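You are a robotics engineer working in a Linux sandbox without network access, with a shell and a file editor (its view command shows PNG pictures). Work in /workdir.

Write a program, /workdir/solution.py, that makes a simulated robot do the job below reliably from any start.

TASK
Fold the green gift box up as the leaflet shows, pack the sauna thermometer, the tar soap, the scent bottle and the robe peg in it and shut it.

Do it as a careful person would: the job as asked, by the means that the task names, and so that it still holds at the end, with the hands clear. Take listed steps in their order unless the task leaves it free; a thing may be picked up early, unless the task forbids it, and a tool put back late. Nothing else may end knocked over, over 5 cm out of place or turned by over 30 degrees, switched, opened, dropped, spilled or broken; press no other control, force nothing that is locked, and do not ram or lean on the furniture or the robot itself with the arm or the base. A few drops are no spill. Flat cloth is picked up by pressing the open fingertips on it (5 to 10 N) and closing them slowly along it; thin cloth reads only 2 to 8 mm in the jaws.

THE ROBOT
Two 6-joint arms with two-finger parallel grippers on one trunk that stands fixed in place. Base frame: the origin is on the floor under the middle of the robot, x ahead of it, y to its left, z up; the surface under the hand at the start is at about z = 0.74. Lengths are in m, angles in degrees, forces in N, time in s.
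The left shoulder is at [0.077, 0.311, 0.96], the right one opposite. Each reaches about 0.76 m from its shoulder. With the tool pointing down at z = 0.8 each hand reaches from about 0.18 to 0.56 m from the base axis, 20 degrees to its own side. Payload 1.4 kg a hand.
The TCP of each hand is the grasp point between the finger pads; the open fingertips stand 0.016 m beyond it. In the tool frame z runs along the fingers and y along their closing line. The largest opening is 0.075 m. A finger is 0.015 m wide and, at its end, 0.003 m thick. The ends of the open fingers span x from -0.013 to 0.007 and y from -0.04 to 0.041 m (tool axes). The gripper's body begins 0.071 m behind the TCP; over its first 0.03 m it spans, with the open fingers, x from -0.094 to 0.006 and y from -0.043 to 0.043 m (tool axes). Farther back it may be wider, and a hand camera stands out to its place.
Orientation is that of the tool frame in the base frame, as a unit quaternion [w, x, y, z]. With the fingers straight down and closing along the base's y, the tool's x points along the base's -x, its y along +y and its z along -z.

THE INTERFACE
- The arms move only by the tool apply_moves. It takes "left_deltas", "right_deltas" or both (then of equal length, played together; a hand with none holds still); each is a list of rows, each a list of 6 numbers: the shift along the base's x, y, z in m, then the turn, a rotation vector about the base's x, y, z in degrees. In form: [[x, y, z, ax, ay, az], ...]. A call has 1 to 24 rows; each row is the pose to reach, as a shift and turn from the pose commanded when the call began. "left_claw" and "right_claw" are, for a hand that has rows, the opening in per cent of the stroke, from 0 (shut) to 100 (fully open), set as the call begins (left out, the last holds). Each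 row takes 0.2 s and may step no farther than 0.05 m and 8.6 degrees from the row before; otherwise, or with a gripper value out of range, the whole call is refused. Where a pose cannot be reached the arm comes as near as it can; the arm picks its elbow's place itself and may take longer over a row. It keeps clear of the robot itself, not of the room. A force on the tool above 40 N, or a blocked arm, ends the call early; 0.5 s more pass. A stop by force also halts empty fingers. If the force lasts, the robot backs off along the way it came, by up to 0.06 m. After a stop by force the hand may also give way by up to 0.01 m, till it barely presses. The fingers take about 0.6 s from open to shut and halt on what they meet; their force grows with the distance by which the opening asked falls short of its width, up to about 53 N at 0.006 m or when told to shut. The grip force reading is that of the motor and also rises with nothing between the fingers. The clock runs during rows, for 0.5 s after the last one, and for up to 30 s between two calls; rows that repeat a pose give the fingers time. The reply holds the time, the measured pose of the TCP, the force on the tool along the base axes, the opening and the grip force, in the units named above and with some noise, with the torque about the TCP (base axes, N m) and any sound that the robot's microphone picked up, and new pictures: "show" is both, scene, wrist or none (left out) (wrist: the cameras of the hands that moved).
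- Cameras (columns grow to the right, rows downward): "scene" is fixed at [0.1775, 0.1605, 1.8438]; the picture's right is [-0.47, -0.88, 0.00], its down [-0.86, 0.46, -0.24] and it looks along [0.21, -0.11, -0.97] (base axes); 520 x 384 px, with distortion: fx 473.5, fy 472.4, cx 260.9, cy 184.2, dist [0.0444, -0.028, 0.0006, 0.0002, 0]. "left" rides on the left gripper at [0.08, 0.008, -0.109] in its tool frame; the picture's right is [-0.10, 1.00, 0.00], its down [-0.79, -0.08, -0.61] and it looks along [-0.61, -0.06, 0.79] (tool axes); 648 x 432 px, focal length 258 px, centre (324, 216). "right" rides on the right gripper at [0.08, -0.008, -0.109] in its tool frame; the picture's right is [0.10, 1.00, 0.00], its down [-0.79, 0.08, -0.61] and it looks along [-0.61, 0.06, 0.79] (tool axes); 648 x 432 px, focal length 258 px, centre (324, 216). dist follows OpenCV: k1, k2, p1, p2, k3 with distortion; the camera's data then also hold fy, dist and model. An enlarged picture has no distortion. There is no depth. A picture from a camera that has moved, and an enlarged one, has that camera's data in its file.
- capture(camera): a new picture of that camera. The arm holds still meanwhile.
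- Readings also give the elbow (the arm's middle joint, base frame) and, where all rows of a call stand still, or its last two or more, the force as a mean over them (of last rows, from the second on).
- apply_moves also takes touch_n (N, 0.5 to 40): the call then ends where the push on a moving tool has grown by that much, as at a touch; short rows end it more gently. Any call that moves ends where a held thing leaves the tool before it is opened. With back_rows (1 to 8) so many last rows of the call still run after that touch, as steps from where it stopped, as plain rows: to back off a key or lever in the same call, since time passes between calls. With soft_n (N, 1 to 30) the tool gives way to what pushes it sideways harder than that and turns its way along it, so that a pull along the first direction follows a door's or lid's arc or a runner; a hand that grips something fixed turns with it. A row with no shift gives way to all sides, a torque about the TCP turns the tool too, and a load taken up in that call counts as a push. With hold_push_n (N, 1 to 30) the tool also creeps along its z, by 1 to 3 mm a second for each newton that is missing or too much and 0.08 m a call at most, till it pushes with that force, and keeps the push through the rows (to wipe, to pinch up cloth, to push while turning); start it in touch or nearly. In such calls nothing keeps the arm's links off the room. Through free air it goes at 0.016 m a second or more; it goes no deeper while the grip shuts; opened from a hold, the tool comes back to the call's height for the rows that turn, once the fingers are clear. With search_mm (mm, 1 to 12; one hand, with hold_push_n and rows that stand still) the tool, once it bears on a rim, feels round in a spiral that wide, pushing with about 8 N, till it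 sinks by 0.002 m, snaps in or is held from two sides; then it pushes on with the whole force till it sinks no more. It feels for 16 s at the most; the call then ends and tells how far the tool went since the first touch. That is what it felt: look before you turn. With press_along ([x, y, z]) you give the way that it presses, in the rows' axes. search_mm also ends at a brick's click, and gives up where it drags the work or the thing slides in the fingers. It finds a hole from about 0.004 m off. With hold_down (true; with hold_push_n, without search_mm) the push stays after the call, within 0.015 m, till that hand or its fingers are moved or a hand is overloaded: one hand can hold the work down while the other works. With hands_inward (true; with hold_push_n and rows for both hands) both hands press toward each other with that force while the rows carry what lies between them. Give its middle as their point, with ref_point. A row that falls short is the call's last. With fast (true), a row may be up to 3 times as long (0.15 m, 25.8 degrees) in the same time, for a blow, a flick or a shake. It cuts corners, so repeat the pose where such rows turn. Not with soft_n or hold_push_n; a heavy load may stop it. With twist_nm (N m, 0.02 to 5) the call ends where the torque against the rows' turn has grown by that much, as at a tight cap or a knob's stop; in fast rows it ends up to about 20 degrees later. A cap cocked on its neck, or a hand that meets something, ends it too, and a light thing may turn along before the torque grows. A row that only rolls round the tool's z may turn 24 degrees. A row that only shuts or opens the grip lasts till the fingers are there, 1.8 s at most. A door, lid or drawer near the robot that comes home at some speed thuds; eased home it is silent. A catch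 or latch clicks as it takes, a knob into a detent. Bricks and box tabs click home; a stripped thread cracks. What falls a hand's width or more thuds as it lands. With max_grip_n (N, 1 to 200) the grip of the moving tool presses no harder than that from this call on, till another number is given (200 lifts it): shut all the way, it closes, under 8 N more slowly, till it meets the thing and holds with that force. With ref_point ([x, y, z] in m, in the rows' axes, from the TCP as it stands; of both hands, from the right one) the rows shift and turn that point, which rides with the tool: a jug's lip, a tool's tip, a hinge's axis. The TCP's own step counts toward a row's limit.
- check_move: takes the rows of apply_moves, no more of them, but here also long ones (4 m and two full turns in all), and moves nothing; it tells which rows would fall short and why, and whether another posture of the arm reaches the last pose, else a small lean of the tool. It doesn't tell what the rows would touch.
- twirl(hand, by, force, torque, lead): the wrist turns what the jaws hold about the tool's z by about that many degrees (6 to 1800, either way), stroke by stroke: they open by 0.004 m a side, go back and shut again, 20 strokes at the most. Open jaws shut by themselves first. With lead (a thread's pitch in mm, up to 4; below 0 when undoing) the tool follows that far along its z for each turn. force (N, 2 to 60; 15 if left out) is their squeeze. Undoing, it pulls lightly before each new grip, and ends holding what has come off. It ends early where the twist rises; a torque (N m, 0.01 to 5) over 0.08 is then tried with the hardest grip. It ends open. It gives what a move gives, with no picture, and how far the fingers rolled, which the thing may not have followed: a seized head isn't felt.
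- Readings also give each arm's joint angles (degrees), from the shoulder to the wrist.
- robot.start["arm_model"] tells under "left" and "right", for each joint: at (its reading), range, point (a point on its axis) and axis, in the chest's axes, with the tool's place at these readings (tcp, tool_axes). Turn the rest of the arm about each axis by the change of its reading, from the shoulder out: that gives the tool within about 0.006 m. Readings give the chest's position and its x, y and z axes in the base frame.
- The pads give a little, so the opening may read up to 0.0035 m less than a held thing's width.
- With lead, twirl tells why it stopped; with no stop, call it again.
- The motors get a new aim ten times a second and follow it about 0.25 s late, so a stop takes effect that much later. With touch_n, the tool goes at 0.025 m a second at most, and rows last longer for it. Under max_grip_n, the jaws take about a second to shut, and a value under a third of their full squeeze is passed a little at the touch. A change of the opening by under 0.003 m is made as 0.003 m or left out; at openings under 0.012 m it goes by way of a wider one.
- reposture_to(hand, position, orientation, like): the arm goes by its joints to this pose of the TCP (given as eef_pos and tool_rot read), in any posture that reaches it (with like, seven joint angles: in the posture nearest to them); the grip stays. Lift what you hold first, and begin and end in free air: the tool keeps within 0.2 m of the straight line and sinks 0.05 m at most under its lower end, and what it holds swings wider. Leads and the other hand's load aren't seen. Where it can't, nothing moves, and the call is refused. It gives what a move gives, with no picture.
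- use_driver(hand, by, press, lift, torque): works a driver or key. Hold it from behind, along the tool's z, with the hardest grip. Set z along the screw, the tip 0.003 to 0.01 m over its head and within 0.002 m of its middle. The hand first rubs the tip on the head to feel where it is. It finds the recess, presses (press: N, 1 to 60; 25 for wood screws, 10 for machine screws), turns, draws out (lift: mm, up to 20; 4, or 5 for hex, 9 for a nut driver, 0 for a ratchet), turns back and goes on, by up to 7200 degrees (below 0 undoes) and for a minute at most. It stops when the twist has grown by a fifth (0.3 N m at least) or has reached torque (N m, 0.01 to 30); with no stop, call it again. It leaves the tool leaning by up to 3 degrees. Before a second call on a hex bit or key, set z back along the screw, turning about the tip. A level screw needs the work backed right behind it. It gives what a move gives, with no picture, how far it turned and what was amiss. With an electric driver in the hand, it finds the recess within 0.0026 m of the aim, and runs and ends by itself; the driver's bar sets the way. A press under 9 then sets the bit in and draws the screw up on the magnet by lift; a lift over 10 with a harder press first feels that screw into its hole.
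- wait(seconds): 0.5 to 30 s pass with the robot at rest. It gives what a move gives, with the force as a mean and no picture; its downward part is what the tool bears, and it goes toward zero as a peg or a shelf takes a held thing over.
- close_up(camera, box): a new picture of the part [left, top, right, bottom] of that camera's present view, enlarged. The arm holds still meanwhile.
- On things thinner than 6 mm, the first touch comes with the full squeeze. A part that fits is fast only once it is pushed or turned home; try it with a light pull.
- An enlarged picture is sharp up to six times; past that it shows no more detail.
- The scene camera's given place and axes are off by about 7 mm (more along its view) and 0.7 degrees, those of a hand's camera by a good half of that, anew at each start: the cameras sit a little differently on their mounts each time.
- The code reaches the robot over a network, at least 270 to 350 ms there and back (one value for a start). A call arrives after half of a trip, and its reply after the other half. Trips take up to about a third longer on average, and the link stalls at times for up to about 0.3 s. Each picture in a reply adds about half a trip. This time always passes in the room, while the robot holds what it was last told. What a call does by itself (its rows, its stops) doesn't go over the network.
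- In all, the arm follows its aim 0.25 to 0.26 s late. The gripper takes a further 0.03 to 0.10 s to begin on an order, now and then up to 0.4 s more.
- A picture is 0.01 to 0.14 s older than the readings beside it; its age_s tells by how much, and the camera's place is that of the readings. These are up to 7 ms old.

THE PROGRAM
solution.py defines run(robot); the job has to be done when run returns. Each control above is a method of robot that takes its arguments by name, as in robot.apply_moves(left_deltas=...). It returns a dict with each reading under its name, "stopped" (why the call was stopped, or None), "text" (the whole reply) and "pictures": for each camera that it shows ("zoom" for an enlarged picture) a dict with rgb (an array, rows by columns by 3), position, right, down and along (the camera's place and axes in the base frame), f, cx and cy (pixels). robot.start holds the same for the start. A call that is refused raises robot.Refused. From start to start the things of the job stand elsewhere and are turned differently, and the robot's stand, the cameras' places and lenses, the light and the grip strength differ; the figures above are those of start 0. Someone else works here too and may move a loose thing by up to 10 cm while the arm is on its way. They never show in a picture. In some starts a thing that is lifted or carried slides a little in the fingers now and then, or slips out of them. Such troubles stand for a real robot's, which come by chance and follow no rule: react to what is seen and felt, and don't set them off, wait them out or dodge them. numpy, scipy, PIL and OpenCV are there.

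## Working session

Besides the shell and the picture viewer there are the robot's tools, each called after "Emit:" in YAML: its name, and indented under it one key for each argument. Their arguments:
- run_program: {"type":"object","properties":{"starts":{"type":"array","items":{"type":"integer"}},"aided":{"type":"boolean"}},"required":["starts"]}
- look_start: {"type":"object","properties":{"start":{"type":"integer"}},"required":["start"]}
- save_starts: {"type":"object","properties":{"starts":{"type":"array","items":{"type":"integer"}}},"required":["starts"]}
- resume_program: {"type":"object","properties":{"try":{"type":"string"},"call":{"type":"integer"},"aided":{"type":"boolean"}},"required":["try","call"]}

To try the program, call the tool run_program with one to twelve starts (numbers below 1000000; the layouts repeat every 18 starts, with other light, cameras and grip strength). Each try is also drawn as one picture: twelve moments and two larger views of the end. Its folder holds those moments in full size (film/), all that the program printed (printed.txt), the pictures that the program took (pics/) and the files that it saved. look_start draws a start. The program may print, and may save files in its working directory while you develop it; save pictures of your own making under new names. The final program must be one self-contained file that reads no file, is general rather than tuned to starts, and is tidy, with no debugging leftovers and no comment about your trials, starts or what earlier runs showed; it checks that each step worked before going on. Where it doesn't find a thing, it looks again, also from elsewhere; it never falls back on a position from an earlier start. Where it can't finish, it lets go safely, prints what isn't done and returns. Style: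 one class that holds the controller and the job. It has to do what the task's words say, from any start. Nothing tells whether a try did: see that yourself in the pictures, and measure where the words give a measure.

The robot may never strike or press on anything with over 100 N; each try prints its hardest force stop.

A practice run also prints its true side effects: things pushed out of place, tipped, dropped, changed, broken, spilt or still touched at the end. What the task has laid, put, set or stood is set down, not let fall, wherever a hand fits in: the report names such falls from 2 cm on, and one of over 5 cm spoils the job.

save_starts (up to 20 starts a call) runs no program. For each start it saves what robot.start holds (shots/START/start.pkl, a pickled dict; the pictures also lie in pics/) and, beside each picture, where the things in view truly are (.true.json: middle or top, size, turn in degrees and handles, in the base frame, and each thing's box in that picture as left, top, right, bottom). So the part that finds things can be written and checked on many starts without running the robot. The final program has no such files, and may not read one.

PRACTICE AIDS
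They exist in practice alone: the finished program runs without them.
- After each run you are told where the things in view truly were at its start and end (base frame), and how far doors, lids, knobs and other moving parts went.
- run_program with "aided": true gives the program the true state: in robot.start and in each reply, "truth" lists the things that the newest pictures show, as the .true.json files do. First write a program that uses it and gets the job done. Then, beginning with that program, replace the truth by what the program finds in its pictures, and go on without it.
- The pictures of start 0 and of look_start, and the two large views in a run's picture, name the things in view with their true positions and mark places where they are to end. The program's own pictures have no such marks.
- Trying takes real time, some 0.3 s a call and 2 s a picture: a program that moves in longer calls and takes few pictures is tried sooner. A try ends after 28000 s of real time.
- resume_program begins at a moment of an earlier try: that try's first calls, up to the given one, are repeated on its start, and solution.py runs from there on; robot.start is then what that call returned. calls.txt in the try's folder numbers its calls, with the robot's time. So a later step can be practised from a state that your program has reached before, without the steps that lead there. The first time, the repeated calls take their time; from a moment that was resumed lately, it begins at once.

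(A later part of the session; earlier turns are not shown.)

Emit:
run_program:
  starts: [324,325,326,327,328,329,330,331,332,333]
  aided: true

```text
start 324: the program ran to its end; ended at 2413 s after 1144 calls; force stops 0; side effects: scent bottle was let fall 4 cm into its place; picture: runs/130_start324/film.png
truly, at the start (base frame, m): green gift box middle [0.347, 0.009, 0.741], turned -166.0 degrees; sauna thermometer middle [0.52, 0.206, 0.752], turned 115.0 degrees; green gift box inside top [0.348, 0.008, 0.743], turned -166.0 degrees; tar soap middle [0.466, 0.365, 0.752], turned -55.0 degrees; scent bottle middle [0.255, -0.38, 0.752], turned -120.0 degrees; robe peg middle [0.385, -0.379, 0.755], turned 104.0 degrees; green gift box front wall middle [0.322, 0.112, 0.741], turned to -0.0 degrees (shut 90.0, open 0.0); green gift box wall top middle [0.316, 0.139, 0.741], turned to -0.0 degrees (shut 90.0, open 0.0); green gift box inner wall middle [0.309, 0.165, 0.741], turned to -0.0 degrees (shut 90.0, open 0.0); green gift box right front ear middle [0.2, 0.084, 0.741], turned to -0.0 degrees (shut 90.0, open 0.0); green gift box right back ear middle [0.25, -0.123, 0.741], turned to 0.0 degrees (shut 90.0, open 0.0); green gift box right lid wing middle [0.285, -0.222, 0.741], turned to 0.0 degrees (shut 90.0, open 0.0); green gift box left front ear middle [0.444, 0.143, 0.741], turned to -0.0 degrees (shut 90.0, open 0.0); green gift box back wall middle [0.372, -0.094, 0.741], turned to -0.0 degrees (shut 90.0, open 0.0); green gift box right side middle [0.225, -0.021, 0.741], turned to 0.0 degrees (shut 90.0, open 0.0); green gift box lid middle [0.396, -0.191, 0.741], turned to 0.0 degrees (shut 90.0, open 0.0)
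truly, at the end (base frame, m): green gift box middle [0.351, 0.007, 0.741], turned -179.0 degrees; sauna thermometer middle [0.399, 0.007, 0.755], turned 91.0 degrees; green gift box inside top [0.351, 0.005, 0.743], turned -179.0 degrees; tar soap middle [0.339, -0.021, 0.755], turned -90.0 degrees; scent bottle middle [0.368, -0.358, 0.752], turned -161.0 degrees; robe peg middle [0.51, -0.34, 0.758], turned -117.0 degrees; green gift box lid flap middle [0.355, -0.286, 0.758], turned to 57.6 degrees (shut 90.0, open 0.0); green gift box right lid wing middle [0.26, -0.204, 0.76], turned to 97.2 degrees (shut 90.0, open 0.0); green gift box lid middle [0.354, -0.2, 0.742], turned to -0.0 degrees (shut 90.0, open 0.0); green gift box left lid wing middle [0.449, -0.201, 0.76], turned to 96.1 degrees (shut 90.0, open 0.0); green gift box wall top middle [0.35, 0.085, 0.79], turned to 85.4 degrees (shut 90.0, open 0.0); green gift box back wall middle [0.353, -0.099, 0.742], turned to 0.0 degrees (shut 90.0, open 0.0); green gift box front wall middle [0.35, 0.088, 0.766], turned to 89.4 degrees (shut 90.0, open 0.0); green gift box right back ear middle [0.278, -0.072, 0.765], turned to 92.1 degrees (shut 90.0, open 0.0); green gift box inner wall middle [0.35, 0.081, 0.766], turned to 93.7 degrees (shut 90.0, open 0.0); green gift box left back ear middle [0.426, -0.07, 0.765], turned to 91.7 degrees (shut 90.0, open 0.0)
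truly, parts that move: green gift box front wall turns from 90 (shut) to 0 (open) degrees: -0 at the start, -1.4 to 90.6 on the way, 89.4 at the end; green gift box wall top turns from 90 (shut) to 0 (open) degrees: -0 at the start, -0.3 to 97 on the way, 85.4 at the end; green gift box inner wall turns from 90 (shut) to 0 (open) degrees: -0 at the start, -0 to 110 on the way, 93.7 at the end; green gift box right front ear turns from 90 (shut) to 0 (open) degrees: -0 at the start, -76.9 to 160.8 on the way, 89.6 at the end; green gift box right back ear turns from 90 (shut) to 0 (open) degrees: 0 at the start, -76.8 to 163.7 on the way, 92.1 at the end; green gift box right lid wing turns from 90 (shut) to 0 (open) degrees: 0 at the start, 0 to 168.3 on the way, 97.2 at the end; green gift box left front ear turns from 90 (shut) to 0 (open) degrees: -0 at the start, -75.7 to 164.9 on the way, 89.6 at the end; green gift box back wall turns from 90 (shut) to 0 (open) degrees: -0 at the start, -1.4 to 0.3 on the way, 0 at the end

start 325: the program ran to its end; ended at 2091 s after 934 calls; force stops 1, the hardest at 40 N; side effects: none; picture: runs/130_start325/film.png
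truly, at the start (base frame, m): green gift box middle [0.334, -0.017, 0.741], turned -4.0 degrees; sauna thermometer middle [0.341, 0.368, 0.752], turned 136.0 degrees; green gift box inside top [0.334, -0.016, 0.743], turned -4.0 degrees; tar soap middle [0.502, 0.288, 0.752], turned 4.0 degrees; scent bottle middle [0.358, -0.509, 0.752], turned -128.0 degrees; robe peg middle [0.424, -0.341, 0.755], turned -98.0 degrees; green gift box left back ear middle [0.215, 0.095, 0.741], turned to 0.0 degrees (shut 90.0, open 0.0); green gift box back wall middle [0.34, 0.088, 0.741], turned to -0.0 degrees (shut 90.0, open 0.0); green gift box left lid wing middle [0.231, 0.199, 0.741], turned to 0.0 degrees (shut 90.0, open 0.0); green gift box lid middle [0.346, 0.189, 0.741], turned to 0.0 degrees (shut 90.0, open 0.0); green gift box left side middle [0.208, -0.01, 0.741], turned to 0.0 degrees (shut 90.0, open 0.0); green gift box right back ear middle [0.465, 0.08, 0.741], turned to 0.0 degrees (shut 90.0, open 0.0); green gift box lid flap middle [0.352, 0.285, 0.741], turned to 0.0 degrees (shut 90.0, open 0.0); green gift box right lid wing middle [0.462, 0.185, 0.741], turned to 0.0 degrees (shut 90.0, open 0.0); green gift box left front ear middle [0.202, -0.117, 0.741], turned to -0.0 degrees (shut 90.0, open 0.0); green gift box right side middle [0.459, -0.025, 0.741], turned to 0.0 degrees (shut 90.0, open 0.0)
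truly, at the end (base frame, m): 
truly, parts that move: green gift box left back ear turns from 90 (shut) to 0 (open) degrees: 0 at the start, -76.8 to 165.8 on the way, 93.4 at the end; green gift box back wall turns from 90 (shut) to 0 (open) degrees: -0 at the start, -1.5 to 0.3 on the way, 0 at the end; green gift box left lid wing turns from 90 (shut) to 0 (open) degrees: 0 at the start, 0 to 163.9 on the way, 94.7 at the end; green gift box lid turns from 90 (shut) to 0 (open) degrees: 0 at the start, -0.1 to 1.2 on the way, -0 at the end; green gift box left side turns from 90 (shut) to 0 (open) degrees: 0 at the start, 0 to 160.4 on the way, 91.5 at the end; green gift box right back ear turns from 90 (shut) to 0 (open) degrees: 0 at the start, -74.2 to 156.1 on the way, 87.2 at the end; green gift box lid flap turns from 90 (shut) to 0 (open) degrees: 0 at the start, 0 to 101.4 on the way, 55.6 at the end; green gift box right lid wing turns from 90 (shut) to 0 (open) degrees: 0 at the start, 0 to 166.3 on the way, 95.5 at the end

start 326: the program ran to its end; ended at 1695 s after 745 calls; force stops 1, the hardest at 40 N; side effects: none; picture: runs/130_start326/film.png
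truly, at the start (base frame, m): green gift box middle [0.35, 0.085, 0.741], turned 165.0 degrees; sauna thermometer middle [0.409, 0.457, 0.752], turned -136.0 degrees; green gift box inside top [0.349, 0.083, 0.743], turned 165.0 degrees; tar soap middle [0.529, 0.382, 0.752], turned 133.0 degrees; scent bottle middle [0.516, -0.092, 0.752], turned -89.0 degrees; robe peg middle [0.39, -0.323, 0.755], turned -73.0 degrees; green gift box right front ear middle [0.255, 0.221, 0.741], turned to -0.0 degrees (shut 90.0, open 0.0); green gift box inner wall middle [0.39, 0.24, 0.741], turned to -0.0 degrees (shut 90.0, open 0.0); green gift box wall top middle [0.383, 0.214, 0.741], turned to -0.0 degrees (shut 90.0, open 0.0); green gift box front wall middle [0.376, 0.187, 0.741], turned to -0.0 degrees (shut 90.0, open 0.0); green gift box lid flap middle [0.273, -0.207, 0.741], turned to 0.0 degrees (shut 90.0, open 0.0); green gift box right side middle [0.228, 0.117, 0.741], turned to 0.0 degrees (shut 90.0, open 0.0); green gift box left front ear middle [0.498, 0.157, 0.741], turned to -0.0 degrees (shut 90.0, open 0.0); green gift box left lid wing middle [0.408, -0.147, 0.741], turned to 0.0 degrees (shut 90.0, open 0.0); green gift box lid middle [0.297, -0.114, 0.741], turned to 0.0 degrees (shut 90.0, open 0.0); green gift box right back ear middle [0.201, 0.015, 0.741], turned to 0.0 degrees (shut 90.0, open 0.0)
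truly, at the end (base frame, m): green gift box middle [0.357, 0.015, 0.741], turned -179.0 degrees; sauna thermometer middle [0.405, 0.014, 0.755], turned 92.0 degrees; green gift box inside top [0.357, 0.013, 0.743], turned -179.0 degrees; tar soap middle [0.346, -0.011, 0.755], turned 91.0 degrees; scent bottle middle [0.294, 0.016, 0.755], turned -89.0 degrees; robe peg middle [0.438, -0.302, 0.759], turned 34.0 degrees; green gift box lid flap middle [0.363, -0.28, 0.756], turned to 49.0 degrees (shut 90.0, open 0.0); green gift box right lid wing middle [0.266, -0.196, 0.76], turned to 95.6 degrees (shut 90.0, open 0.0); green gift box lid middle [0.361, -0.191, 0.742], turned to -0.0 degrees (shut 90.0, open 0.0); green gift box left lid wing middle [0.456, -0.192, 0.76], turned to 96.0 degrees (shut 90.0, open 0.0); green gift box wall top middle [0.355, 0.094, 0.79], turned to 88.4 degrees (shut 90.0, open 0.0); green gift box front wall middle [0.355, 0.097, 0.766], turned to 89.4 degrees (shut 90.0, open 0.0); green gift box back wall middle [0.359, -0.091, 0.741], turned to 0.0 degrees (shut 90.0, open 0.0); green gift box inner wall middle [0.355, 0.09, 0.766], turned to 90.7 degrees (shut 90.0, open 0.0); green gift box right back ear middle [0.284, -0.065, 0.765], turned to 89.9 degrees (shut 90.0, open 0.0); green gift box left back ear middle [0.432, -0.063, 0.765], turned to 87.6 degrees (shut 90.0, open 0.0)
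truly, parts that move: green gift box right front ear turns from 90 (shut) to 0 (open) degrees: -0 at the start, -76.4 to 160.1 on the way, 89.6 at the end; green gift box inner wall turns from 90 (shut) to 0 (open) degrees: -0 at the start, -0 to 110.2 on the way, 90.7 at the end; green gift box wall top turns from 90 (shut) to 0 (open) degrees: -0 at the start, -0.2 to 98.2 on the way, 88.4 at the end; green gift box front wall turns from 90 (shut) to 0 (open) degrees: -0 at the start, -1.5 to 90.6 on the way, 89.4 at the end; green gift box lid flap turns from 90 (shut) to 0 (open) degrees: 0 at the start, 0 to 101.8 on the way, 49 at the end; green gift box right side turns from 90 (shut) to 0 (open) degrees: 0 at the start, 0 to 160.3 on the way, 91.4 at the end; green gift box left front ear turns from 90 (shut) to 0 (open) degrees: -0 at the start, -72.9 to 163.6 on the way, 89.6 at the end; green gift box left lid wing turns from 90 (shut) to 0 (open) degrees: 0 at the start, 0 to 165.1 on the way, 96 at the end

start 327: the program ran to its end; ended at 2532 s after 1123 calls; force stops 0; side effects: scent bottle was let fall 5 cm into its place; picture: runs/130_start327/film.png
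truly, at the start (base frame, m): green gift box middle [0.283, 0.064, 0.741], turned 171.0 degrees; sauna thermometer middle [0.444, 0.355, 0.752], turned -81.0 degrees; green gift box inside top [0.283, 0.063, 0.743], turned 171.0 degrees; tar soap middle [0.264, 0.345, 0.752], turned 167.0 degrees; scent bottle middle [0.508, -0.36, 0.752], turned 28.0 degrees; robe peg middle [0.347, -0.393, 0.755], turned -178.0 degrees; green gift box front wall middle [0.299, 0.169, 0.741], turned to -0.0 degrees (shut 90.0, open 0.0); green gift box wall top middle [0.303, 0.196, 0.741], turned to -0.0 degrees (shut 90.0, open 0.0); green gift box inner wall middle [0.307, 0.223, 0.741], turned to -0.0 degrees (shut 90.0, open 0.0); green gift box left front ear middle [0.423, 0.152, 0.741], turned to -0.0 degrees (shut 90.0, open 0.0); green gift box left side middle [0.407, 0.046, 0.741], turned to 0.0 degrees (shut 90.0, open 0.0); green gift box back wall middle [0.267, -0.04, 0.741], turned to -0.0 degrees (shut 90.0, open 0.0); green gift box left back ear middle [0.391, -0.058, 0.741], turned to 0.0 degrees (shut 90.0, open 0.0); green gift box lid flap middle [0.238, -0.234, 0.741], turned to 0.0 degrees (shut 90.0, open 0.0); leaflet middle [0.604, -0.034, 0.873], turned -82.0 degrees; green gift box lid middle [0.252, -0.14, 0.741], turned to 0.0 degrees (shut 90.0, open 0.0)
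truly, at the end (base frame, m): green gift box middle [0.356, 0.002, 0.741], turned 179.0 degrees; sauna thermometer middle [0.404, -0.006, 0.755], turned 89.0 degrees; green gift box inside top [0.356, 0.0, 0.743], turned 179.0 degrees; tar soap middle [0.342, -0.038, 0.755], turned 89.0 degrees; scent bottle middle [0.311, -0.524, 0.752], turned -38.0 degrees; robe peg middle [0.34, -0.494, 0.755], turned 177.0 degrees; green gift box lid flap middle [0.354, -0.292, 0.757], turned to 53.9 degrees (shut 90.0, open 0.0); green gift box right lid wing middle [0.26, -0.207, 0.76], turned to 98.1 degrees (shut 90.0, open 0.0); green gift box lid middle [0.355, -0.204, 0.742], turned to -0.0 degrees (shut 90.0, open 0.0); green gift box left lid wing middle [0.45, -0.208, 0.76], turned to 96.3 degrees (shut 90.0, open 0.0); green gift box wall top middle [0.357, 0.08, 0.79], turned to 86.0 degrees (shut 90.0, open 0.0); green gift box front wall middle [0.357, 0.084, 0.766], turned to 89.4 degrees (shut 90.0, open 0.0); green gift box back wall middle [0.356, -0.104, 0.742], turned to 0.0 degrees (shut 90.0, open 0.0); green gift box inner wall middle [0.357, 0.077, 0.766], turned to 93.1 degrees (shut 90.0, open 0.0); green gift box right back ear middle [0.282, -0.074, 0.765], turned to 93.3 degrees (shut 90.0, open 0.0); green gift box left back ear middle [0.43, -0.077, 0.765], turned to 88.9 degrees (shut 90.0, open 0.0)
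truly, parts that move: green gift box front wall turns from 90 (shut) to 0 (open) degrees: -0 at the start, -1 to 90.6 on the way, 89.4 at the end; green gift box wall top turns from 90 (shut) to 0 (open) degrees: -0 at the start, -0.3 to 97.7 on the way, 86 at the end; green gift box inner wall turns from 90 (shut) to 0 (open) degrees: -0 at the start, -0.5 to 111.3 on the way, 93.1 at the end; green gift box left front ear turns from 90 (shut) to 0 (open) degrees: -0 at the start, -76 to 161.7 on the way, 89.6 at the end; green gift box left side turns from 90 (shut) to 0 (open) degrees: 0 at the start, 0 to 160.2 on the way, 90.8 at the end; green gift box back wall turns from 90 (shut) to 0 (open) degrees: -0 at the start, -1.5 to 0.2 on the way, 0 at the end; green gift box left back ear turns from 90 (shut) to 0 (open) degrees: 0 at the start, -76 to 158.2 on the way, 88.9 at the end; green gift box lid flap turns from 90 (shut) to 0 (open) degrees: 0 at the start, 0 to 96.8 on the way, 53.9 at the end

start 328: the program ran to its end; ended at 1600 s after 683 calls; force stops 0; side effects: wj scent was dropped, not set down; scent bottle was let fall 6 cm into its place; picture: runs/130_start328/film.png
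truly, at the start (base frame, m): green gift box middle [0.392, -0.123, 0.741], turned 171.0 degrees; sauna thermometer middle [0.467, 0.199, 0.752], turned -40.0 degrees; green gift box inside top [0.392, -0.125, 0.743], turned 171.0 degrees; tar soap middle [0.35, 0.219, 0.752], turned 15.0 degrees; scent bottle middle [0.566, -0.317, 0.752], turned 102.0 degrees; robe peg middle [0.469, -0.534, 0.755], turned 0.0 degrees; green gift box right front ear middle [0.284, 0.002, 0.741], turned to -0.0 degrees (shut 90.0, open 0.0); green gift box lid middle [0.361, -0.327, 0.741], turned to 0.0 degrees (shut 90.0, open 0.0); green gift box back wall middle [0.376, -0.228, 0.741], turned to -0.0 degrees (shut 90.0, open 0.0); green gift box right lid wing middle [0.246, -0.313, 0.741], turned to 0.0 degrees (shut 90.0, open 0.0); green gift box right side middle [0.268, -0.104, 0.741], turned to 0.0 degrees (shut 90.0, open 0.0); green gift box right back ear middle [0.252, -0.208, 0.741], turned to 0.0 degrees (shut 90.0, open 0.0); green gift box lid flap middle [0.347, -0.422, 0.741], turned to 0.0 degrees (shut 90.0, open 0.0); green gift box front wall middle [0.408, -0.019, 0.741], turned to -0.0 degrees (shut 90.0, open 0.0); green gift box wall top middle [0.412, 0.008, 0.741], turned to -0.0 degrees (shut 90.0, open 0.0); green gift box inner wall middle [0.416, 0.035, 0.741], turned to -0.0 degrees (shut 90.0, open 0.0)
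truly, at the end (base frame, m): green gift box middle [0.354, 0.021, 0.741], turned -177.0 degrees; sauna thermometer middle [0.401, 0.016, 0.755], turned -87.0 degrees; green gift box inside top [0.354, 0.019, 0.743], turned -177.0 degrees; tar soap middle [0.34, -0.009, 0.755], turned -87.0 degrees; scent bottle middle [0.435, -0.422, 0.756], turned -156.0 degrees; robe peg middle [0.334, 0.055, 0.758], turned 27.0 degrees; green gift box wall top middle [0.35, 0.099, 0.79], turned to 87.5 degrees (shut 90.0, open 0.0); green gift box inner wall middle [0.35, 0.095, 0.766], turned to 91.6 degrees (shut 90.0, open 0.0); green gift box front wall middle [0.35, 0.102, 0.766], turned to 89.4 degrees (shut 90.0, open 0.0); green gift box lid flap middle [0.371, -0.272, 0.758], turned to 56.8 degrees (shut 90.0, open 0.0); green gift box right side middle [0.253, 0.015, 0.766], turned to 91.5 degrees (shut 90.0, open 0.0); green gift box lid middle [0.366, -0.185, 0.742], turned to -0.2 degrees (shut 90.0, open 0.0); green gift box left side middle [0.455, 0.026, 0.766], turned to 91.5 degrees (shut 90.0, open 0.0); green gift box right lid wing middle [0.271, -0.194, 0.76], turned to 95.4 degrees (shut 90.0, open 0.0); green gift box left lid wing middle [0.461, -0.183, 0.76], turned to 95.3 degrees (shut 90.0, open 0.0); green gift box right back ear middle [0.285, -0.061, 0.765], turned to 92.2 degrees (shut 90.0, open 0.0)
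truly, parts that move: green gift box right front ear turns from 90 (shut) to 0 (open) degrees: -0 at the start, -76.2 to 163.1 on the way, 89.6 at the end; green gift box lid turns from 90 (shut) to 0 (open) degrees: 0 at the start, -0.3 to 1.1 on the way, -0.2 at the end; green gift box back wall turns from 90 (shut) to 0 (open) degrees: -0 at the start, -1.4 to 0.3 on the way, 0.1 at the end; green gift box right lid wing turns from 90 (shut) to 0 (open) degrees: 0 at the start, 0 to 164.5 on the way, 95.4 at the end; green gift box right side turns from 90 (shut) to 0 (open) degrees: 0 at the start, 0 to 160.2 on the way, 91.5 at the end; green gift box right back ear turns from 90 (shut) to 0 (open) degrees: 0 at the start, -76.2 to 163.4 on the way, 92.2 at the end; green gift box lid flap turns from 90 (shut) to 0 (open) degrees: 0 at the start, 0 to 101.3 on the way, 56.8 at the end; green gift box front wall turns from 90 (shut) to 0 (open) degrees: -0 at the start, -1 to 90.7 on the way, 89.4 at the end

start 329: the program ran to its end; ended at 1340 s after 588 calls; force stops 0; side effects: none; picture: runs/130_start329/film.png
truly, at the start (base frame, m): green gift box middle [0.439, 0.141, 0.741], turned 165.0 degrees; sauna thermometer middle [0.452, 0.487, 0.752], turned 131.0 degrees; green gift box inside top [0.438, 0.139, 0.743], turned 165.0 degrees; tar soap middle [0.348, 0.497, 0.752], turned -70.0 degrees; scent bottle middle [0.321, -0.305, 0.752], turned -9.0 degrees; robe peg middle [0.514, -0.332, 0.755], turned -39.0 degrees; green gift box right front ear middle [0.346, 0.278, 0.741], turned to -0.0 degrees (shut 90.0, open 0.0); green gift box wall top middle [0.474, 0.269, 0.741], turned to -0.0 degrees (shut 90.0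, open 0.0); green gift box inner wall middle [0.481, 0.295, 0.741], turned to -0.0 degrees (shut 90.0, open 0.0); green gift box front wall middle [0.467, 0.243, 0.741], turned to -0.0 degrees (shut 90.0, open 0.0); green gift box right side middle [0.318, 0.174, 0.741], turned to 0.0 degrees (shut 90.0, open 0.0); green gift box left front ear middle [0.588, 0.211, 0.741], turned to -0.0 degrees (shut 90.0, open 0.0); green gift box right back ear middle [0.29, 0.073, 0.741], turned to 0.0 degrees (shut 90.0, open 0.0); green gift box back wall middle [0.411, 0.039, 0.741], turned to -0.0 degrees (shut 90.0, open 0.0); green gift box lid flap middle [0.358, -0.151, 0.741], turned to 0.0 degrees (shut 90.0, open 0.0); green gift box left side middle [0.56, 0.107, 0.741], turned to 0.0 degrees (shut 90.0, open 0.0)
truly, at the end (base frame, m): green gift box middle [0.361, 0.0, 0.741], turned 180.0 degrees; sauna thermometer middle [0.407, 0.001, 0.755], turned 90.0 degrees; green gift box inside top [0.361, -0.002, 0.743], turned 180.0 degrees; tar soap middle [0.348, -0.028, 0.755], turned 90.0 degrees; scent bottle middle [0.298, -0.003, 0.755], turned 90.0 degrees; robe peg middle [0.346, 0.033, 0.758], turned -21.0 degrees; green gift box wall top middle [0.361, 0.078, 0.79], turned to 87.2 degrees (shut 90.0, open 0.0); green gift box inner wall middle [0.361, 0.074, 0.766], turned to 92.0 degrees (shut 90.0, open 0.0); green gift box front wall middle [0.361, 0.082, 0.766], turned to 89.4 degrees (shut 90.0, open 0.0); green gift box lid flap middle [0.361, -0.294, 0.758], turned to 57.1 degrees (shut 90.0, open 0.0); green gift box right side middle [0.26, 0.0, 0.766], turned to 91.5 degrees (shut 90.0, open 0.0); green gift box left side middle [0.462, 0.0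, 0.766], turned to 90.8 degrees (shut 90.0, open 0.0); green gift box lid middle [0.361, -0.207, 0.742], turned to -0.0 degrees (shut 90.0, open 0.0); green gift box left lid wing middle [0.456, -0.21, 0.76], turned to 94.8 degrees (shut 90.0, open 0.0); green gift box right lid wing middle [0.265, -0.21, 0.76], turned to 94.1 degrees (shut 90.0, open 0.0); green gift box right back ear middle [0.287, -0.078, 0.765], turned to 92.0 degrees (shut 90.0, open 0.0)
truly, parts that move: green gift box right front ear turns from 90 (shut) to 0 (open) degrees: -0 at the start, -76.3 to 163.2 on the way, 89.6 at the end; green gift box wall top turns from 90 (shut) to 0 (open) degrees: -0 at the start, -0.2 to 98 on the way, 87.2 at the end; green gift box inner wall turns from 90 (shut) to 0 (open) degrees: -0 at the start, -0 to 109.7 on the way, 92 at the end; green gift box front wall turns from 90 (shut) to 0 (open) degrees: -0 at the start, -0.8 to 90.6 on the way, 89.4 at the end; green gift box right side turns from 90 (shut) to 0 (open) degrees: 0 at the start, 0 to 160.2 on the way, 91.5 at the end; green gift box left front ear turns from 90 (shut) to 0 (open) degrees: -0 at the start, -73.8 to 159.5 on the way, 89.6 at the end; green gift box right back ear turns from 90 (shut) to 0 (open) degrees: 0 at the start, -76.2 to 163.2 on the way, 92 at the end; green gift box back wall turns from 90 (shut) to 0 (open) degrees: -0 at the start, -1.4 to 0.4 on the way, 0 at the end

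start 330: the program ran to its end; ended at 1597 s after 686 calls; force stops 0; side effects: none; picture: runs/130_start330/film.png
truly, at the start (base frame, m): green gift box middle [0.339, 0.028, 0.741], turned -161.0 degrees; sauna thermometer middle [0.472, 0.338, 0.752], turned 115.0 degrees; green gift box inside top [0.339, 0.026, 0.743], turned -161.0 degrees; tar soap middle [0.53, 0.205, 0.752], turned -64.0 degrees; scent bottle middle [0.543, -0.381, 0.752], turned 51.0 degrees; robe peg middle [0.35, -0.356, 0.755], turned -102.0 degrees; green gift box right lid wing middle [0.298, -0.208, 0.741], turned to 0.0 degrees (shut 90.0, open 0.0); green gift box right back ear middle [0.255, -0.113, 0.741], turned to 0.0 degrees (shut 90.0, open 0.0); green gift box front wall middle [0.304, 0.128, 0.741], turned to -0.0 degrees (shut 90.0, open 0.0); green gift box right front ear middle [0.185, 0.088, 0.741], turned to -0.0 degrees (shut 90.0, open 0.0); green gift box wall top middle [0.295, 0.154, 0.741], turned to -0.0 degrees (shut 90.0, open 0.0); green gift box right side middle [0.22, -0.013, 0.741], turned to 0.0 degrees (shut 90.0, open 0.0); green gift box inner wall middle [0.286, 0.179, 0.741], turned to -0.0 degrees (shut 90.0, open 0.0); green gift box lid middle [0.406, -0.167, 0.741], turned to 0.0 degrees (shut 90.0, open 0.0); green gift box back wall middle [0.373, -0.072, 0.741], turned to -0.0 degrees (shut 90.0, open 0.0); green gift box lid flap middle [0.438, -0.258, 0.741], turned to 0.0 degrees (shut 90.0, open 0.0)
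truly, at the end (base frame, m): green gift box middle [0.319, 0.021, 0.741], turned -165.0 degrees; sauna thermometer middle [0.362, 0.576, 0.752], turned -137.0 degrees; green gift box inside top [0.319, 0.019, 0.743], turned -165.0 degrees; tar soap middle [0.344, 0.418, 0.752], turned 24.0 degrees; robe peg middle [0.316, -0.414, 0.755], turned -104.0 degrees; green gift box lid middle [0.373, -0.178, 0.741], turned to -0.0 degrees (shut 90.0, open 0.0); green gift box lid flap middle [0.399, -0.27, 0.742], turned to 0.1 degrees (shut 90.0, open 0.0); green gift box back wall middle [0.347, -0.081, 0.741], turned to 0.0 degrees (shut 90.0, open 0.0); green gift box left lid wing middle [0.485, -0.15, 0.742], turned to 0.1 degrees (shut 90.0, open 0.0); green gift box right lid wing middle [0.263, -0.211, 0.742], turned to 0.1 degrees (shut 90.0, open 0.0); green gift box left back ear middle [0.467, -0.047, 0.742], turned to 0.0 degrees (shut 90.0, open 0.0); green gift box right back ear middle [0.225, -0.114, 0.742], turned to 0.0 degrees (shut 90.0, open 0.0); green gift box wall top middle [0.283, 0.15, 0.742], turned to -0.1 degrees (shut 90.0, open 0.0); green gift box front wall middle [0.291, 0.123, 0.742], turned to 0.0 degrees (shut 90.0, open 0.0); green gift box inner wall middle [0.276, 0.175, 0.741], turned to 0.1 degrees (shut 90.0, open 0.0); green gift box left front ear middle [0.411, 0.158, 0.741], turned to 0.0 degrees (shut 90.0, open 0.0)
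truly, parts that move: green gift box right lid wing turns from 90 (shut) to 0 (open) degrees: 0 at the start, 0 to 0.1 on the way, 0.1 at the end; green gift box right back ear turns from 90 (shut) to 0 (open) degrees: 0 at the start, 0 to 0.1 on the way, 0 at the end; green gift box front wall turns from 90 (shut) to 0 (open) degrees: -0 at the start, -0 to 0.1 on the way, 0 at the end; green gift box right front ear turns from 90 (shut) to 0 (open) degrees: -0 at the start, -0 to -0 on the way, -0 at the end; green gift box wall top turns from 90 (shut) to 0 (open) degrees: -0 at the start, -0.2 to -0 on the way, -0.1 at the end; green gift box right side turns from 90 (shut) to 0 (open) degrees: 0 at the start, 0 to 0 on the way, -0 at the end; green gift box inner wall turns from 90 (shut) to 0 (open) degrees: -0 at the start, -0 to 0.2 on the way, 0.1 at the end; green gift box lid turns from 90 (shut) to 0 (open) degrees: 0 at the start, 0 to 0 on the way, -0 at the end
sol.Unfinished: the far side is not folded up

start 331: the program ran to its end; ended at 2070 s after 927 calls; force stops 0; side effects: none; picture: runs/130_start331/film.png
truly, at the start (base frame, m): green gift box middle [0.347, 0.041, 0.741], turned -173.0 degrees; sauna thermometer middle [0.426, 0.403, 0.752], turned -173.0 degrees; green gift box inside top [0.347, 0.039, 0.743], turned -173.0 degrees; tar soap middle [0.326, 0.31, 0.752], turned -125.0 degrees; scent bottle middle [0.332, -0.353, 0.752], turned 179.0 degrees; robe peg middle [0.576, -0.272, 0.755], turned 136.0 degrees; green gift box wall top middle [0.331, 0.173, 0.741], turned to -0.0 degrees (shut 90.0, open 0.0); green gift box front wall middle [0.334, 0.146, 0.741], turned to -0.0 degrees (shut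 90.0, open 0.0); green gift box inner wall middle [0.328, 0.2, 0.741], turned to -0.0 degrees (shut 90.0, open 0.0); green gift box left front ear middle [0.459, 0.162, 0.741], turned to -0.0 degrees (shut 90.0, open 0.0); green gift box left side middle [0.471, 0.056, 0.741], turned to 0.0 degrees (shut 90.0, open 0.0); green gift box right side middle [0.222, 0.027, 0.741], turned to 0.0 degrees (shut 90.0, open 0.0); green gift box back wall middle [0.359, -0.064, 0.741], turned to -0.0 degrees (shut 90.0, open 0.0); green gift box lid flap middle [0.381, -0.259, 0.741], turned to 0.0 degrees (shut 90.0, open 0.0); green gift box left back ear middle [0.483, -0.049, 0.741], turned to 0.0 degrees (shut 90.0, open 0.0); leaflet middle [0.672, 0.061, 0.873], turned -79.0 degrees
truly, at the end (base frame, m): green gift box middle [0.366, -0.003, 0.741], turned 178.0 degrees; sauna thermometer middle [0.41, -0.002, 0.755], turned 88.0 degrees; green gift box inside top [0.366, -0.004, 0.743], turned 178.0 degrees; tar soap middle [0.351, -0.028, 0.755], turned 87.0 degrees; scent bottle middle [0.298, -0.003, 0.755], turned -91.0 degrees; robe peg middle [0.406, -0.322, 0.758], turned -28.0 degrees; green gift box lid flap middle [0.355, -0.295, 0.758], turned to 57.9 degrees (shut 90.0, open 0.0); green gift box right lid wing middle [0.262, -0.208, 0.76], turned to 92.0 degrees (shut 90.0, open 0.0); green gift box lid middle [0.358, -0.209, 0.741], turned to -0.0 degrees (shut 90.0, open 0.0); green gift box left lid wing middle [0.453, -0.215, 0.76], turned to 96.8 degrees (shut 90.0, open 0.0); green gift box back wall middle [0.362, -0.108, 0.741], turned to 0.0 degrees (shut 90.0, open 0.0); green gift box wall top middle [0.369, 0.076, 0.79], turned to 86.1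 degrees (shut 90.0, open 0.0); green gift box right back ear middle [0.289, -0.078, 0.765], turned to 90.1 degrees (shut 90.0, open 0.0); green gift box front wall middle [0.369, 0.079, 0.766], turned to 89.4 degrees (shut 90.0, open 0.0); green gift box inner wall middle [0.369, 0.072, 0.766], turned to 93.0 degrees (shut 90.0, open 0.0); green gift box left back ear middle [0.437, -0.084, 0.765], turned to 88.0 degrees (shut 90.0, open 0.0)
truly, parts that move: green gift box wall top turns from 90 (shut) to 0 (open) degrees: -0 at the start, -0.2 to 97.6 on the way, 86.1 at the end; green gift box front wall turns from 90 (shut) to 0 (open) degrees: -0 at the start, -1.2 to 90.6 on the way, 89.4 at the end; green gift box inner wall turns from 90 (shut) to 0 (open) degrees: -0 at the start, -0.7 to 110.4 on the way, 93 at the end; green gift box left front ear turns from 90 (shut) to 0 (open) degrees: -0 at the start, -73.4 to 159 on the way, 89.6 at the end; green gift box left side turns from 90 (shut) to 0 (open) degrees: 0 at the start, 0 to 159.4 on the way, 91.1 at the end; green gift box right side turns from 90 (shut) to 0 (open) degrees: 0 at the start, 0 to 159.7 on the way, 90.3 at the end; green gift box back wall turns from 90 (shut) to 0 (open) degrees: -0 at the start, -1.5 to 0.3 on the way, 0 at the end; green gift box lid flap turns from 90 (shut) to 0 (open) degrees: 0 at the start, 0 to 102.5 on the way, 57.9 at the end

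start 332: the program ran to its end; ended at 1711 s after 754 calls; force stops 0; side effects: wj scent was dropped, not set down; scent bottle was let fall 5 cm into its place; picture: runs/130_start332/film.png
truly, at the start (base frame, m): green gift box middle [0.41, 0.033, 0.741], turned -175.0 degrees; sauna thermometer middle [0.527, 0.305, 0.752], turned -162.0 degrees; green gift box inside top [0.41, 0.031, 0.743], turned -175.0 degrees; tar soap middle [0.351, 0.326, 0.752], turned 142.0 degrees; scent bottle middle [0.442, -0.377, 0.752], turned 161.0 degrees; robe peg middle [0.246, -0.259, 0.755], turned -102.0 degrees; green gift box right lid wing middle [0.314, -0.186, 0.741], turned to 0.0 degrees (shut 90.0, open 0.0); green gift box lid middle [0.428, -0.172, 0.741], turned to 0.0 degrees (shut 90.0, open 0.0); green gift box right back ear middle [0.294, -0.083, 0.741], turned to 0.0 degrees (shut 90.0, open 0.0); green gift box back wall middle [0.419, -0.072, 0.741], turned to -0.0 degrees (shut 90.0, open 0.0); green gift box lid flap middle [0.437, -0.268, 0.741], turned to 0.0 degrees (shut 90.0, open 0.0); green gift box right front ear middle [0.275, 0.129, 0.741], turned to -0.0 degrees (shut 90.0, open 0.0); green gift box wall top middle [0.398, 0.166, 0.741], turned to -0.0 degrees (shut 90.0, open 0.0); green gift box inner wall middle [0.395, 0.193, 0.741], turned to -0.0 degrees (shut 90.0, open 0.0); green gift box front wall middle [0.4, 0.139, 0.741], turned to -0.0 degrees (shut 90.0, open 0.0); green gift box left lid wing middle [0.544, -0.165, 0.741], turned to 0.0 degrees (shut 90.0, open 0.0)
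truly, at the end (base frame, m): green gift box middle [0.337, 0.005, 0.741], turned -179.0 degrees; sauna thermometer middle [0.384, 0.005, 0.755], turned 90.0 degrees; green gift box inside top [0.337, 0.003, 0.743], turned -179.0 degrees; tar soap middle [0.322, -0.025, 0.755], turned 90.0 degrees; scent bottle middle [0.456, -0.286, 0.754], turned 153.0 degrees; robe peg middle [0.343, -0.372, 0.755], turned 46.0 degrees; green gift box lid flap middle [0.341, -0.289, 0.758], turned to 54.7 degrees (shut 90.0, open 0.0); green gift box right lid wing middle [0.244, -0.205, 0.76], turned to 94.7 degrees (shut 90.0, open 0.0); green gift box lid middle [0.34, -0.201, 0.742], turned to -0.1 degrees (shut 90.0, open 0.0); green gift box left lid wing middle [0.435, -0.203, 0.76], turned to 94.4 degrees (shut 90.0, open 0.0); green gift box wall top middle [0.336, 0.084, 0.79], turned to 86.9 degrees (shut 90.0, open 0.0); green gift box back wall middle [0.339, -0.101, 0.742], turned to 0.1 degrees (shut 90.0, open 0.0); green gift box front wall middle [0.336, 0.087, 0.766], turned to 89.4 degrees (shut 90.0, open 0.0); green gift box right back ear middle [0.264, -0.073, 0.765], turned to 91.4 degrees (shut 90.0, open 0.0); green gift box inner wall middle [0.336, 0.08, 0.766], turned to 92.3 degrees (shut 90.0, open 0.0); green gift box left back ear middle [0.412, -0.072, 0.765], turned to 89.9 degrees (shut 90.0, open 0.0)
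truly, parts that move: green gift box right lid wing turns from 90 (shut) to 0 (open) degrees: 0 at the start, 0 to 164.3 on the way, 94.7 at the end; green gift box lid turns from 90 (shut) to 0 (open) degrees: 0 at the start, -0.1 to 0.2 on the way, -0.1 at the end; green gift box right back ear turns from 90 (shut) to 0 (open) degrees: 0 at the start, -74 to 163 on the way, 91.4 at the end; green gift box back wall turns from 90 (shut) to 0 (open) degrees: -0 at the start, -0.6 to 0.3 on the way, 0.1 at the end; green gift box lid flap turns from 90 (shut) to 0 (open) degrees: 0 at the start, 0 to 103.4 on the way, 54.7 at the end; green gift box right front ear turns from 90 (shut) to 0 (open) degrees: -0 at the start, -74 to 163.7 on the way, 89.6 at the end; green gift box wall top turns from 90 (shut) to 0 (open) degrees: -0 at the start, -0.3 to 98.1 on the way, 86.9 at the end; green gift box inner wall turns from 90 (shut) to 0 (open) degrees: -0 at the start, -0 to 112.5 on the way, 92.3 at the end

start 333: the program ran to its end; ended at 1416 s after 628 calls; force stops 0; side effects: wj scent was dropped, not set down; scent bottle was let fall 5 cm into its place; picture: runs/130_start333/film.png
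truly, at the start (base frame, m): green gift box middle [0.319, -0.081, 0.741], turned -179.0 degrees; sauna thermometer middle [0.419, 0.393, 0.752], turned -154.0 degrees; green gift box inside top [0.319, -0.083, 0.743], turned -179.0 degrees; tar soap middle [0.307, 0.306, 0.752], turned -5.0 degrees; scent bottle middle [0.532, -0.308, 0.752], turned -69.0 degrees; robe peg middle [0.352, -0.49, 0.755], turned -126.0 degrees; green gift box inner wall middle [0.315, 0.079, 0.741], turned to 0.0 degrees (shut 90.0, open 0.0); green gift box wall top middle [0.316, 0.052, 0.741], turned to -0.0 degrees (shut 90.0, open 0.0); green gift box front wall middle [0.317, 0.025, 0.741], turned to -0.0 degrees (shut 90.0, open 0.0); green gift box right front ear middle [0.191, 0.023, 0.741], turned to -0.0 degrees (shut 90.0, open 0.0); green gift box back wall middle [0.322, -0.187, 0.741], turned to -0.0 degrees (shut 90.0, open 0.0); green gift box right back ear middle [0.197, -0.19, 0.741], turned to 0.0 degrees (shut 90.0, open 0.0); green gift box lid middle [0.325, -0.287, 0.741], turned to 0.0 degrees (shut 90.0, open 0.0); green gift box right side middle [0.194, -0.084, 0.741], turned to 0.0 degrees (shut 90.0, open 0.0); green gift box right lid wing middle [0.209, -0.293, 0.741], turned to 0.0 degrees (shut 90.0, open 0.0); green gift box left front ear middle [0.442, 0.029, 0.741], turned to -0.0 degrees (shut 90.0, open 0.0)
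truly, at the end (base frame, m): green gift box middle [0.342, 0.001, 0.741], turned -180.0 degrees; sauna thermometer middle [0.392, -0.003, 0.755], turned 90.0 degrees; green gift box inside top [0.342, -0.001, 0.743], turned -180.0 degrees; tar soap middle [0.331, -0.029, 0.755], turned -90.0 degrees; scent bottle middle [0.34, -0.554, 0.752], turned 41.0 degrees; robe peg middle [0.326, 0.037, 0.758], turned -95.0 degrees; green gift box wall top middle [0.341, 0.079, 0.79], turned to 82.7 degrees (shut 90.0, open 0.0); green gift box inner wall middle [0.341, 0.076, 0.767], turned to 96.3 degrees (shut 90.0, open 0.0); green gift box front wall middle [0.341, 0.083, 0.766], turned to 89.5 degrees (shut 90.0, open 0.0); green gift box lid flap middle [0.344, -0.292, 0.758], turned to 59.0 degrees (shut 90.0, open 0.0); green gift box right side middle [0.241, 0.0, 0.766], turned to 91.4 degrees (shut 90.0, open 0.0); green gift box left side middle [0.443, 0.002, 0.766], turned to 91.5 degrees (shut 90.0, open 0.0); green gift box lid middle [0.344, -0.205, 0.742], turned to -0.1 degrees (shut 90.0, open 0.0); green gift box left lid wing middle [0.438, -0.208, 0.76], turned to 97.4 degrees (shut 90.0, open 0.0); green gift box right lid wing middle [0.249, -0.209, 0.76], turned to 96.7 degrees (shut 90.0, open 0.0); green gift box right back ear middle [0.269, -0.077, 0.765], turned to 91.1 degrees (shut 90.0, open 0.0)
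truly, parts that move: green gift box inner wall turns from 90 (shut) to 0 (open) degrees: 0 at the start, 0 to 115 on the way, 96.3 at the end; green gift box wall top turns from 90 (shut) to 0 (open) degrees: -0 at the start, -0.3 to 87 on the way, 82.7 at the end; green gift box front wall turns from 90 (shut) to 0 (open) degrees: -0 at the start, -1.7 to 90.6 on the way, 89.5 at the end; green gift box right front ear turns from 90 (shut) to 0 (open) degrees: -0 at the start, -77.4 to 163.2 on the way, 89.6 at the end; green gift box back wall turns from 90 (shut) to 0 (open) degrees: -0 at the start, -1.4 to 0.4 on the way, 0.1 at the end; green gift box right back ear turns from 90 (shut) to 0 (open) degrees: 0 at the start, -77.3 to 162 on the way, 91.1 at the end; green gift box lid turns from 90 (shut) to 0 (open) degrees: 0 at the start, -0.3 to 1.1 on the way, -0.1 at the end; green gift box right side turns from 90 (shut) to 0 (open) degrees: 0 at the start, 0 to 160.5 on the way, 91.4 at the end
```

```bash
cd /workdir
grep -h "DROP\|FAILED" runs/130_*/log.txt | grep -v "left row.*tilt 0$" | sed 's/ [0-9]*s\]//; s/DROP //; s/scent //; s/robe //; s/  */ /g' | cut -c1-120; grep -h DROP runs/130_*/log.txt | grep -c "left row.*tilt 0$"
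```

```text
[537 bottle right row 8 of 31 from [-0.037 0.408 0.072] to [-0.01 0.364 0.012] tilt 180
[594 FAILED the bottle is nowhere to be seen
[611 peg right row 8 of 28 from [-0.08 0.302 0.086] to [-0.158 0.352 0.018] tilt 102
[1137 FAILED the peg is not in the box
[583 sauna thermometer right row 5 of 33 from [0.018 0.501 0.072] to [0.011 0.5 0.012] tilt 0
[624 tar soap right row 10 of 28 from [-0.12 0.308 0.075] to [-0.125 0.302 0.012] tilt 0
[761 peg left row 6 of 22 from [-0.095 -0.29 0.083] to [-0.153 -0.316 0.015] tilt 180
[927 FAILED the peg is not in the box
[580 bottle right row 10 of 31 from [-0.063 0.344 0.069] to [-0.056 0.342 0.012] tilt 0
[636 peg right row 4 of 28 from [-0.051 0.37 0.081] to [-0.076 0.317 0.019] tilt 159
[738 FAILED the peg is not in the box
[610 bottle right row 5 of 34 from [0.049 0.521 0.072] to [0.043 0.518 0.012] tilt 0
[713 FAILED the bottle is not in the box
[1116 FAILED the peg is not in the box
[619 FAILED the bottle is nowhere to be seen
[636 peg right row 10 of 37 from [-0.155 0.39 0.082] to [-0.16 0.39 0.015] tilt 0
[517 bottle right row 4 of 26 from [0.024 0.393 0.072] to [0.02 0.394 0.012] tilt 0
[557 peg right row 4 of 28 from [-0.123 0.365 0.087] to [-0.162 0.359 0.015] tilt 0
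[537 bottle right row 6 of 29 from [-0.016 0.403 0.071] to [-0.015 0.4 0.012] tilt 0
[578 peg right row 5 of 31 from [-0.114 0.388 0.084] to [-0.15 0.368 0.018] tilt 102
[920 FAILED the peg is not in the box
[555 bottle right row 9 of 28 from [-0.109 0.269 0.073] to [-0.116 0.291 0.014] tilt 177
[612 FAILED the bottle is nowhere to be seen
[629 peg right row 8 of 29 from [-0.036 0.336 0.087] to [0. 0.382 0.015] tilt 180
[747 FAILED the peg is not in the box
[521 bottle right row 6 of 37 from [-0.034 0.532 0.072] to [0.008 0.554 0.012] tilt 180
[578 FAILED the bottle is nowhere to be seen
[597 peg right row 8 of 31 from [-0.079 0.356 0.082] to [-0.082 0.357 0.015] tilt 0
17
```

```bash
cd /workdir; tools/wl 130_start330 40 190 | grep -v "^[0-9]* let_\|TEXT" | sed 's/attempt:[0-9]*>//' | cut -c1-150 | head -60
```

```text
66 155s] cal 20 20 [2.8 4.4 5.7]
66 155s] align [ 2.2747 -0.9133] 0.05
66 155s] cal 20 20 [2.8 4.4 5.6]
66 155s] align [ 2.3524 -0.9683] 0.05
66 155s] cal 20 20 [2.8 4.4 5.6]
66 155s] align [ 2.3388 -0.9863] 0.05
66 155s] thing ometer 10 0.89 err 2,-3,1 at 0.48,0.34 tilt 0
66 155s] thing r soap 10 0.83 err -6,1,-0 at 0.53,0.21 tilt 0
66 155s] thing bottle 10 0.88 err -12,1,-0 at 0.54,-0.39 tilt 0
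66 155s] thing be peg 10 0.88 err 9,-2,102 at 0.35,-0.37 tilt 0
66 155s] MARK s0
68 188s] thing be peg 1 0.85 err 4,1,102 at 0.35,-0.36 tilt 0
70 192s] thing be peg 1 0.81 err 3,1,94 at 0.29,-0.34 tilt 0
72 197s] thing be peg 1 0.88 err 4,-0,94 at 0.28,-0.34 tilt 0
74 201s] thing be peg 1 0.87 err 3,-0,94 at 0.28,-0.34 tilt 0
75 carr51 b[0 0] r[0 0 0]w54F2
76 carr55 b[0 0] r[2 -1 -1]w31F2
77 carr60 b[0 0] r[0 0 2]w31F2
79 211s] slip 0.63 [-1.3 1.3 0. ]
80 set_75 b[0 0] r[1 0 0]w31F1
81 set_79 b[0 0] r[1 -1 0]w31F3
82 set_80 b[0 0] r[1 -1 0]w40F2
83 set_81 b[0 0] r[0 1 1]w40F3
85 221s] thing be peg 1 0.85 err 6,1,104 at 0.32,-0.42 tilt 0
87 226s] thing r soap 1 0.85 err -7,0,1 at 0.53,0.21 tilt 0
89 231s] thing r soap 1 0.83 err -8,0,1 at 0.53,0.21 tilt 0
90 carr51 b[0 0] l[2 3 1]w71F2
91 carr55 b[0 0] l[3 2 -1]w44F2
92 carr60 b[0 0] l[4 1 -2]w44F4
94 244s] slip 0.77 [ 3.3 -0.6 0. ]
95 set_75 b[0 0] l[3 0 -2]w44F1
96 set_79 b[0 0] l[4 0 3]w44F9
97 set_80 b[0 0] l[5 0 -1]w54F2
98 set_81 b[0 0] l[1 -1 1]w54F3
100 254s] thing r soap 1 0.89 err -4,6,-0 at 0.34,0.42 tilt 0
102 261s] thing ometer 1 0.85 err 4,2,-1 at 0.47,0.34 tilt 0
104 266s] thing ometer 1 0.85 err 2,2,-0 at 0.47,0.34 tilt 0
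105 carr51 b[0 0] l[0 0 0]w75F1
106 carr55 b[0 0] l[1 0 0]w52F2
107 carr60 b[0 0] l[-1 0 -1]w52F3
109 279s] slip 0.81 [-0.4 0.1 0. ]
110 set_75 b[0 0] l[1 -1 -1]w52F0
111 set_79 b[0 0] l[2 -1 1]w52F4
112 set_80 b[0 0] l[3 -1 -2]w60F2
113 set_81 b[0 0] l[1 -1 0]w60F2
115 289s] thing ometer 1 0.90 err 0,-9,1 at 0.36,0.58 tilt 0
115 289s] MARK s1
118 296s] seen 0.341,0.027,199 e-2,1,0.1 
118 296s] MARK s2
121 slid40 b[2 -1] l[1 -2 0]w0F8 r[1 -1 -1]w0F5
122 slid43 b[-34 8] l[0 -2 -1]w0F9 r[4 -2 -1]w0F4
123 slid46 b[-8 -1] l[0 -1 1]w0F2 r[0 -1 1]w0F1
126 316s] seen 0.377,0.030,185 e-1,0,0.1 
129 slid40 b[1 0] l[1 -3 -1]w0F8 r[2 0 -1]w0F8
130 slid43 b[13 1] l[7 -2 -1]w0F6 r[6 0 -1]w0F6
131 slid46 b[6 0] l[0 1 2]w0F1 r[1 0 1]w0F4
134 332s] seen 0.365,0.028,185 e-1,0,0.0 
137 nip:97 b[1 0] l[5 -2 -3]w74F24
138 nip:98 b[-2 0] l[1 -2 -3]w67F20
139 nip:99 b[-2 -1] l[1 -2 -3]w64F21
```

```bash
cd /workdir; tools/wl 130_start330 139 700 | grep -v "^[0-9]* let_\|TEXT" | sed 's/attempt:[0-9]*>//' | cut -c1-130 | head -48; grep -c TROUBLE runs/130_start330/log.txt
```

```text
139 nip:99 b[-2 -1] l[1 -2 -3]w64F21
140 nip:01 b[17 -2] l[49 -27 3]w60F7
141 nip:03 b[17 -2] l[-9 0 59]w75F5
144 355s] seen 0.349,0.029,188 e-2,1,-0.1 
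147 360s] seen 0.349,0.029,188 e-3,1,-0.1 
150 slid40 b[3 -1] l[-4 -3 53]w0F3 r[0 1 -1]w0F5
151 slid43 b[2 0] l[-30 7 51]w0F3 r[5 -1 -1]w0F5
152 slid46 b[21 -2] l[-10 -2 60]w0F2 r[0 1 0]w0F3
155 377s] seen 0.349,0.029,188 e-2,0,-0.1 
158 slid40 b[2 0] l[-4 -3 52]w0F2 r[0 -1 -1]w0F6
159 slid43 b[1 0] l[-30 7 52]w0F4 r[5 -2 -1]w0F5
160 slid46 b[20 -1] l[-9 -2 60]w0F3 r[-1 -2 0]w0F2
163 394s] seen 0.350,0.028,189 e-1,0,0.0 
166 slid40 b[1 0] l[-5 -2 52]w0F1 r[-1 -1 -1]w0F5
167 slid43 b[1 0] l[-31 6 52]w0F5 r[3 -2 -1]w0F5
168 slid46 b[20 -1] l[-9 -3 61]w0F2 r[0 0 -3]w0F2
171 411s] seen 0.350,0.028,189 e-1,0,-0.0 
174 slid40 b[1 0] l[-3 -2 52]w0F2 r[0 1 -1]w0F5
175 slid43 b[1 0] l[-30 7 52]w0F4 r[4 0 -1]w0F5
176 slid46 b[20 -1] l[-9 -2 59]w0F2 r[-2 0 -1]w0F2
179 428s] seen 0.350,0.028,189 e-2,0,-0.0 
182 slid40 b[2 0] l[-4 -2 53]w0F2 r[0 0 -1]w0F5
183 slid43 b[2 0] l[-30 7 52]w0F3 r[4 -1 -1]w0F6
184 slid46 b[20 -1] l[-9 -2 61]w0F3 r[-1 0 -2]w0F4
187 446s] seen 0.350,0.028,189 e-1,0,0.0 
190 slid40 b[1 0] l[-5 -3 52]w0F2 r[0 0 -1]w0F5
191 slid43 b[1 0] l[-30 6 51]w0F3 r[3 -2 -1]w0F5
192 slid46 b[20 -1] l[-10 -2 60]w0F3 r[-1 -1 -1]w0F2
195 463s] seen 0.350,0.028,189 e-1,0,0.1 
198 slid40 b[1 0] l[-5 -2 52]w0F2 r[1 0 -1]w0F5
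199 slid43 b[1 0] l[-29 7 52]w0F4 r[4 -1 -1]w0F5
200 slid46 b[20 0] l[-8 -2 60]w0F3 r[-1 0 -2]w0F3
203 481s] seen 0.350,0.028,189 e-2,0,0.0 
206 slid40 b[2 0] l[-4 -3 52]w0F1 r[-1 1 -1]w0F4
207 slid43 b[2 0] l[-30 6 51]w0F4 r[2 0 -1]w0F4
208 slid46 b[20 0] l[-9 -2 60]w0F2 r[-1 0 -2]w0F3
211 499s] seen 0.351,0.028,189 e-2,1,-0.0 
214 nip:97 b[2 -1] l[-3 -2 1]w74F3
215 nip:98 b[0 -1] l[-3 -3 1]w60F9
216 nip:99 b[2 -1] l[-2 -2 1]w51F1
217 nip:01 b[35 1] l[45 -26 6]w51F4
218 nip:03 b[35 1] l[-9 -1 59]w75F2
221 521s] seen 0.318,0.021,194 e-1,1,-0.1 
224 526s] seen 0.318,0.021,194 e-2,1,-0.1 
227 slid40 b[2 -1] l[-6 -2 51]w0F2 r[0 1 -1]w0F6
228 slid43 b[1 -2] l[-28 7 49]w0F5 r[10 0 -1]w0F4
229 slid46 b[51 3] l[-8 -2 59]w0F2 r[-2 0 -1]w0F2
232 545s] seen 0.319,0.021,194 e-2,1,-0.0 
0
```

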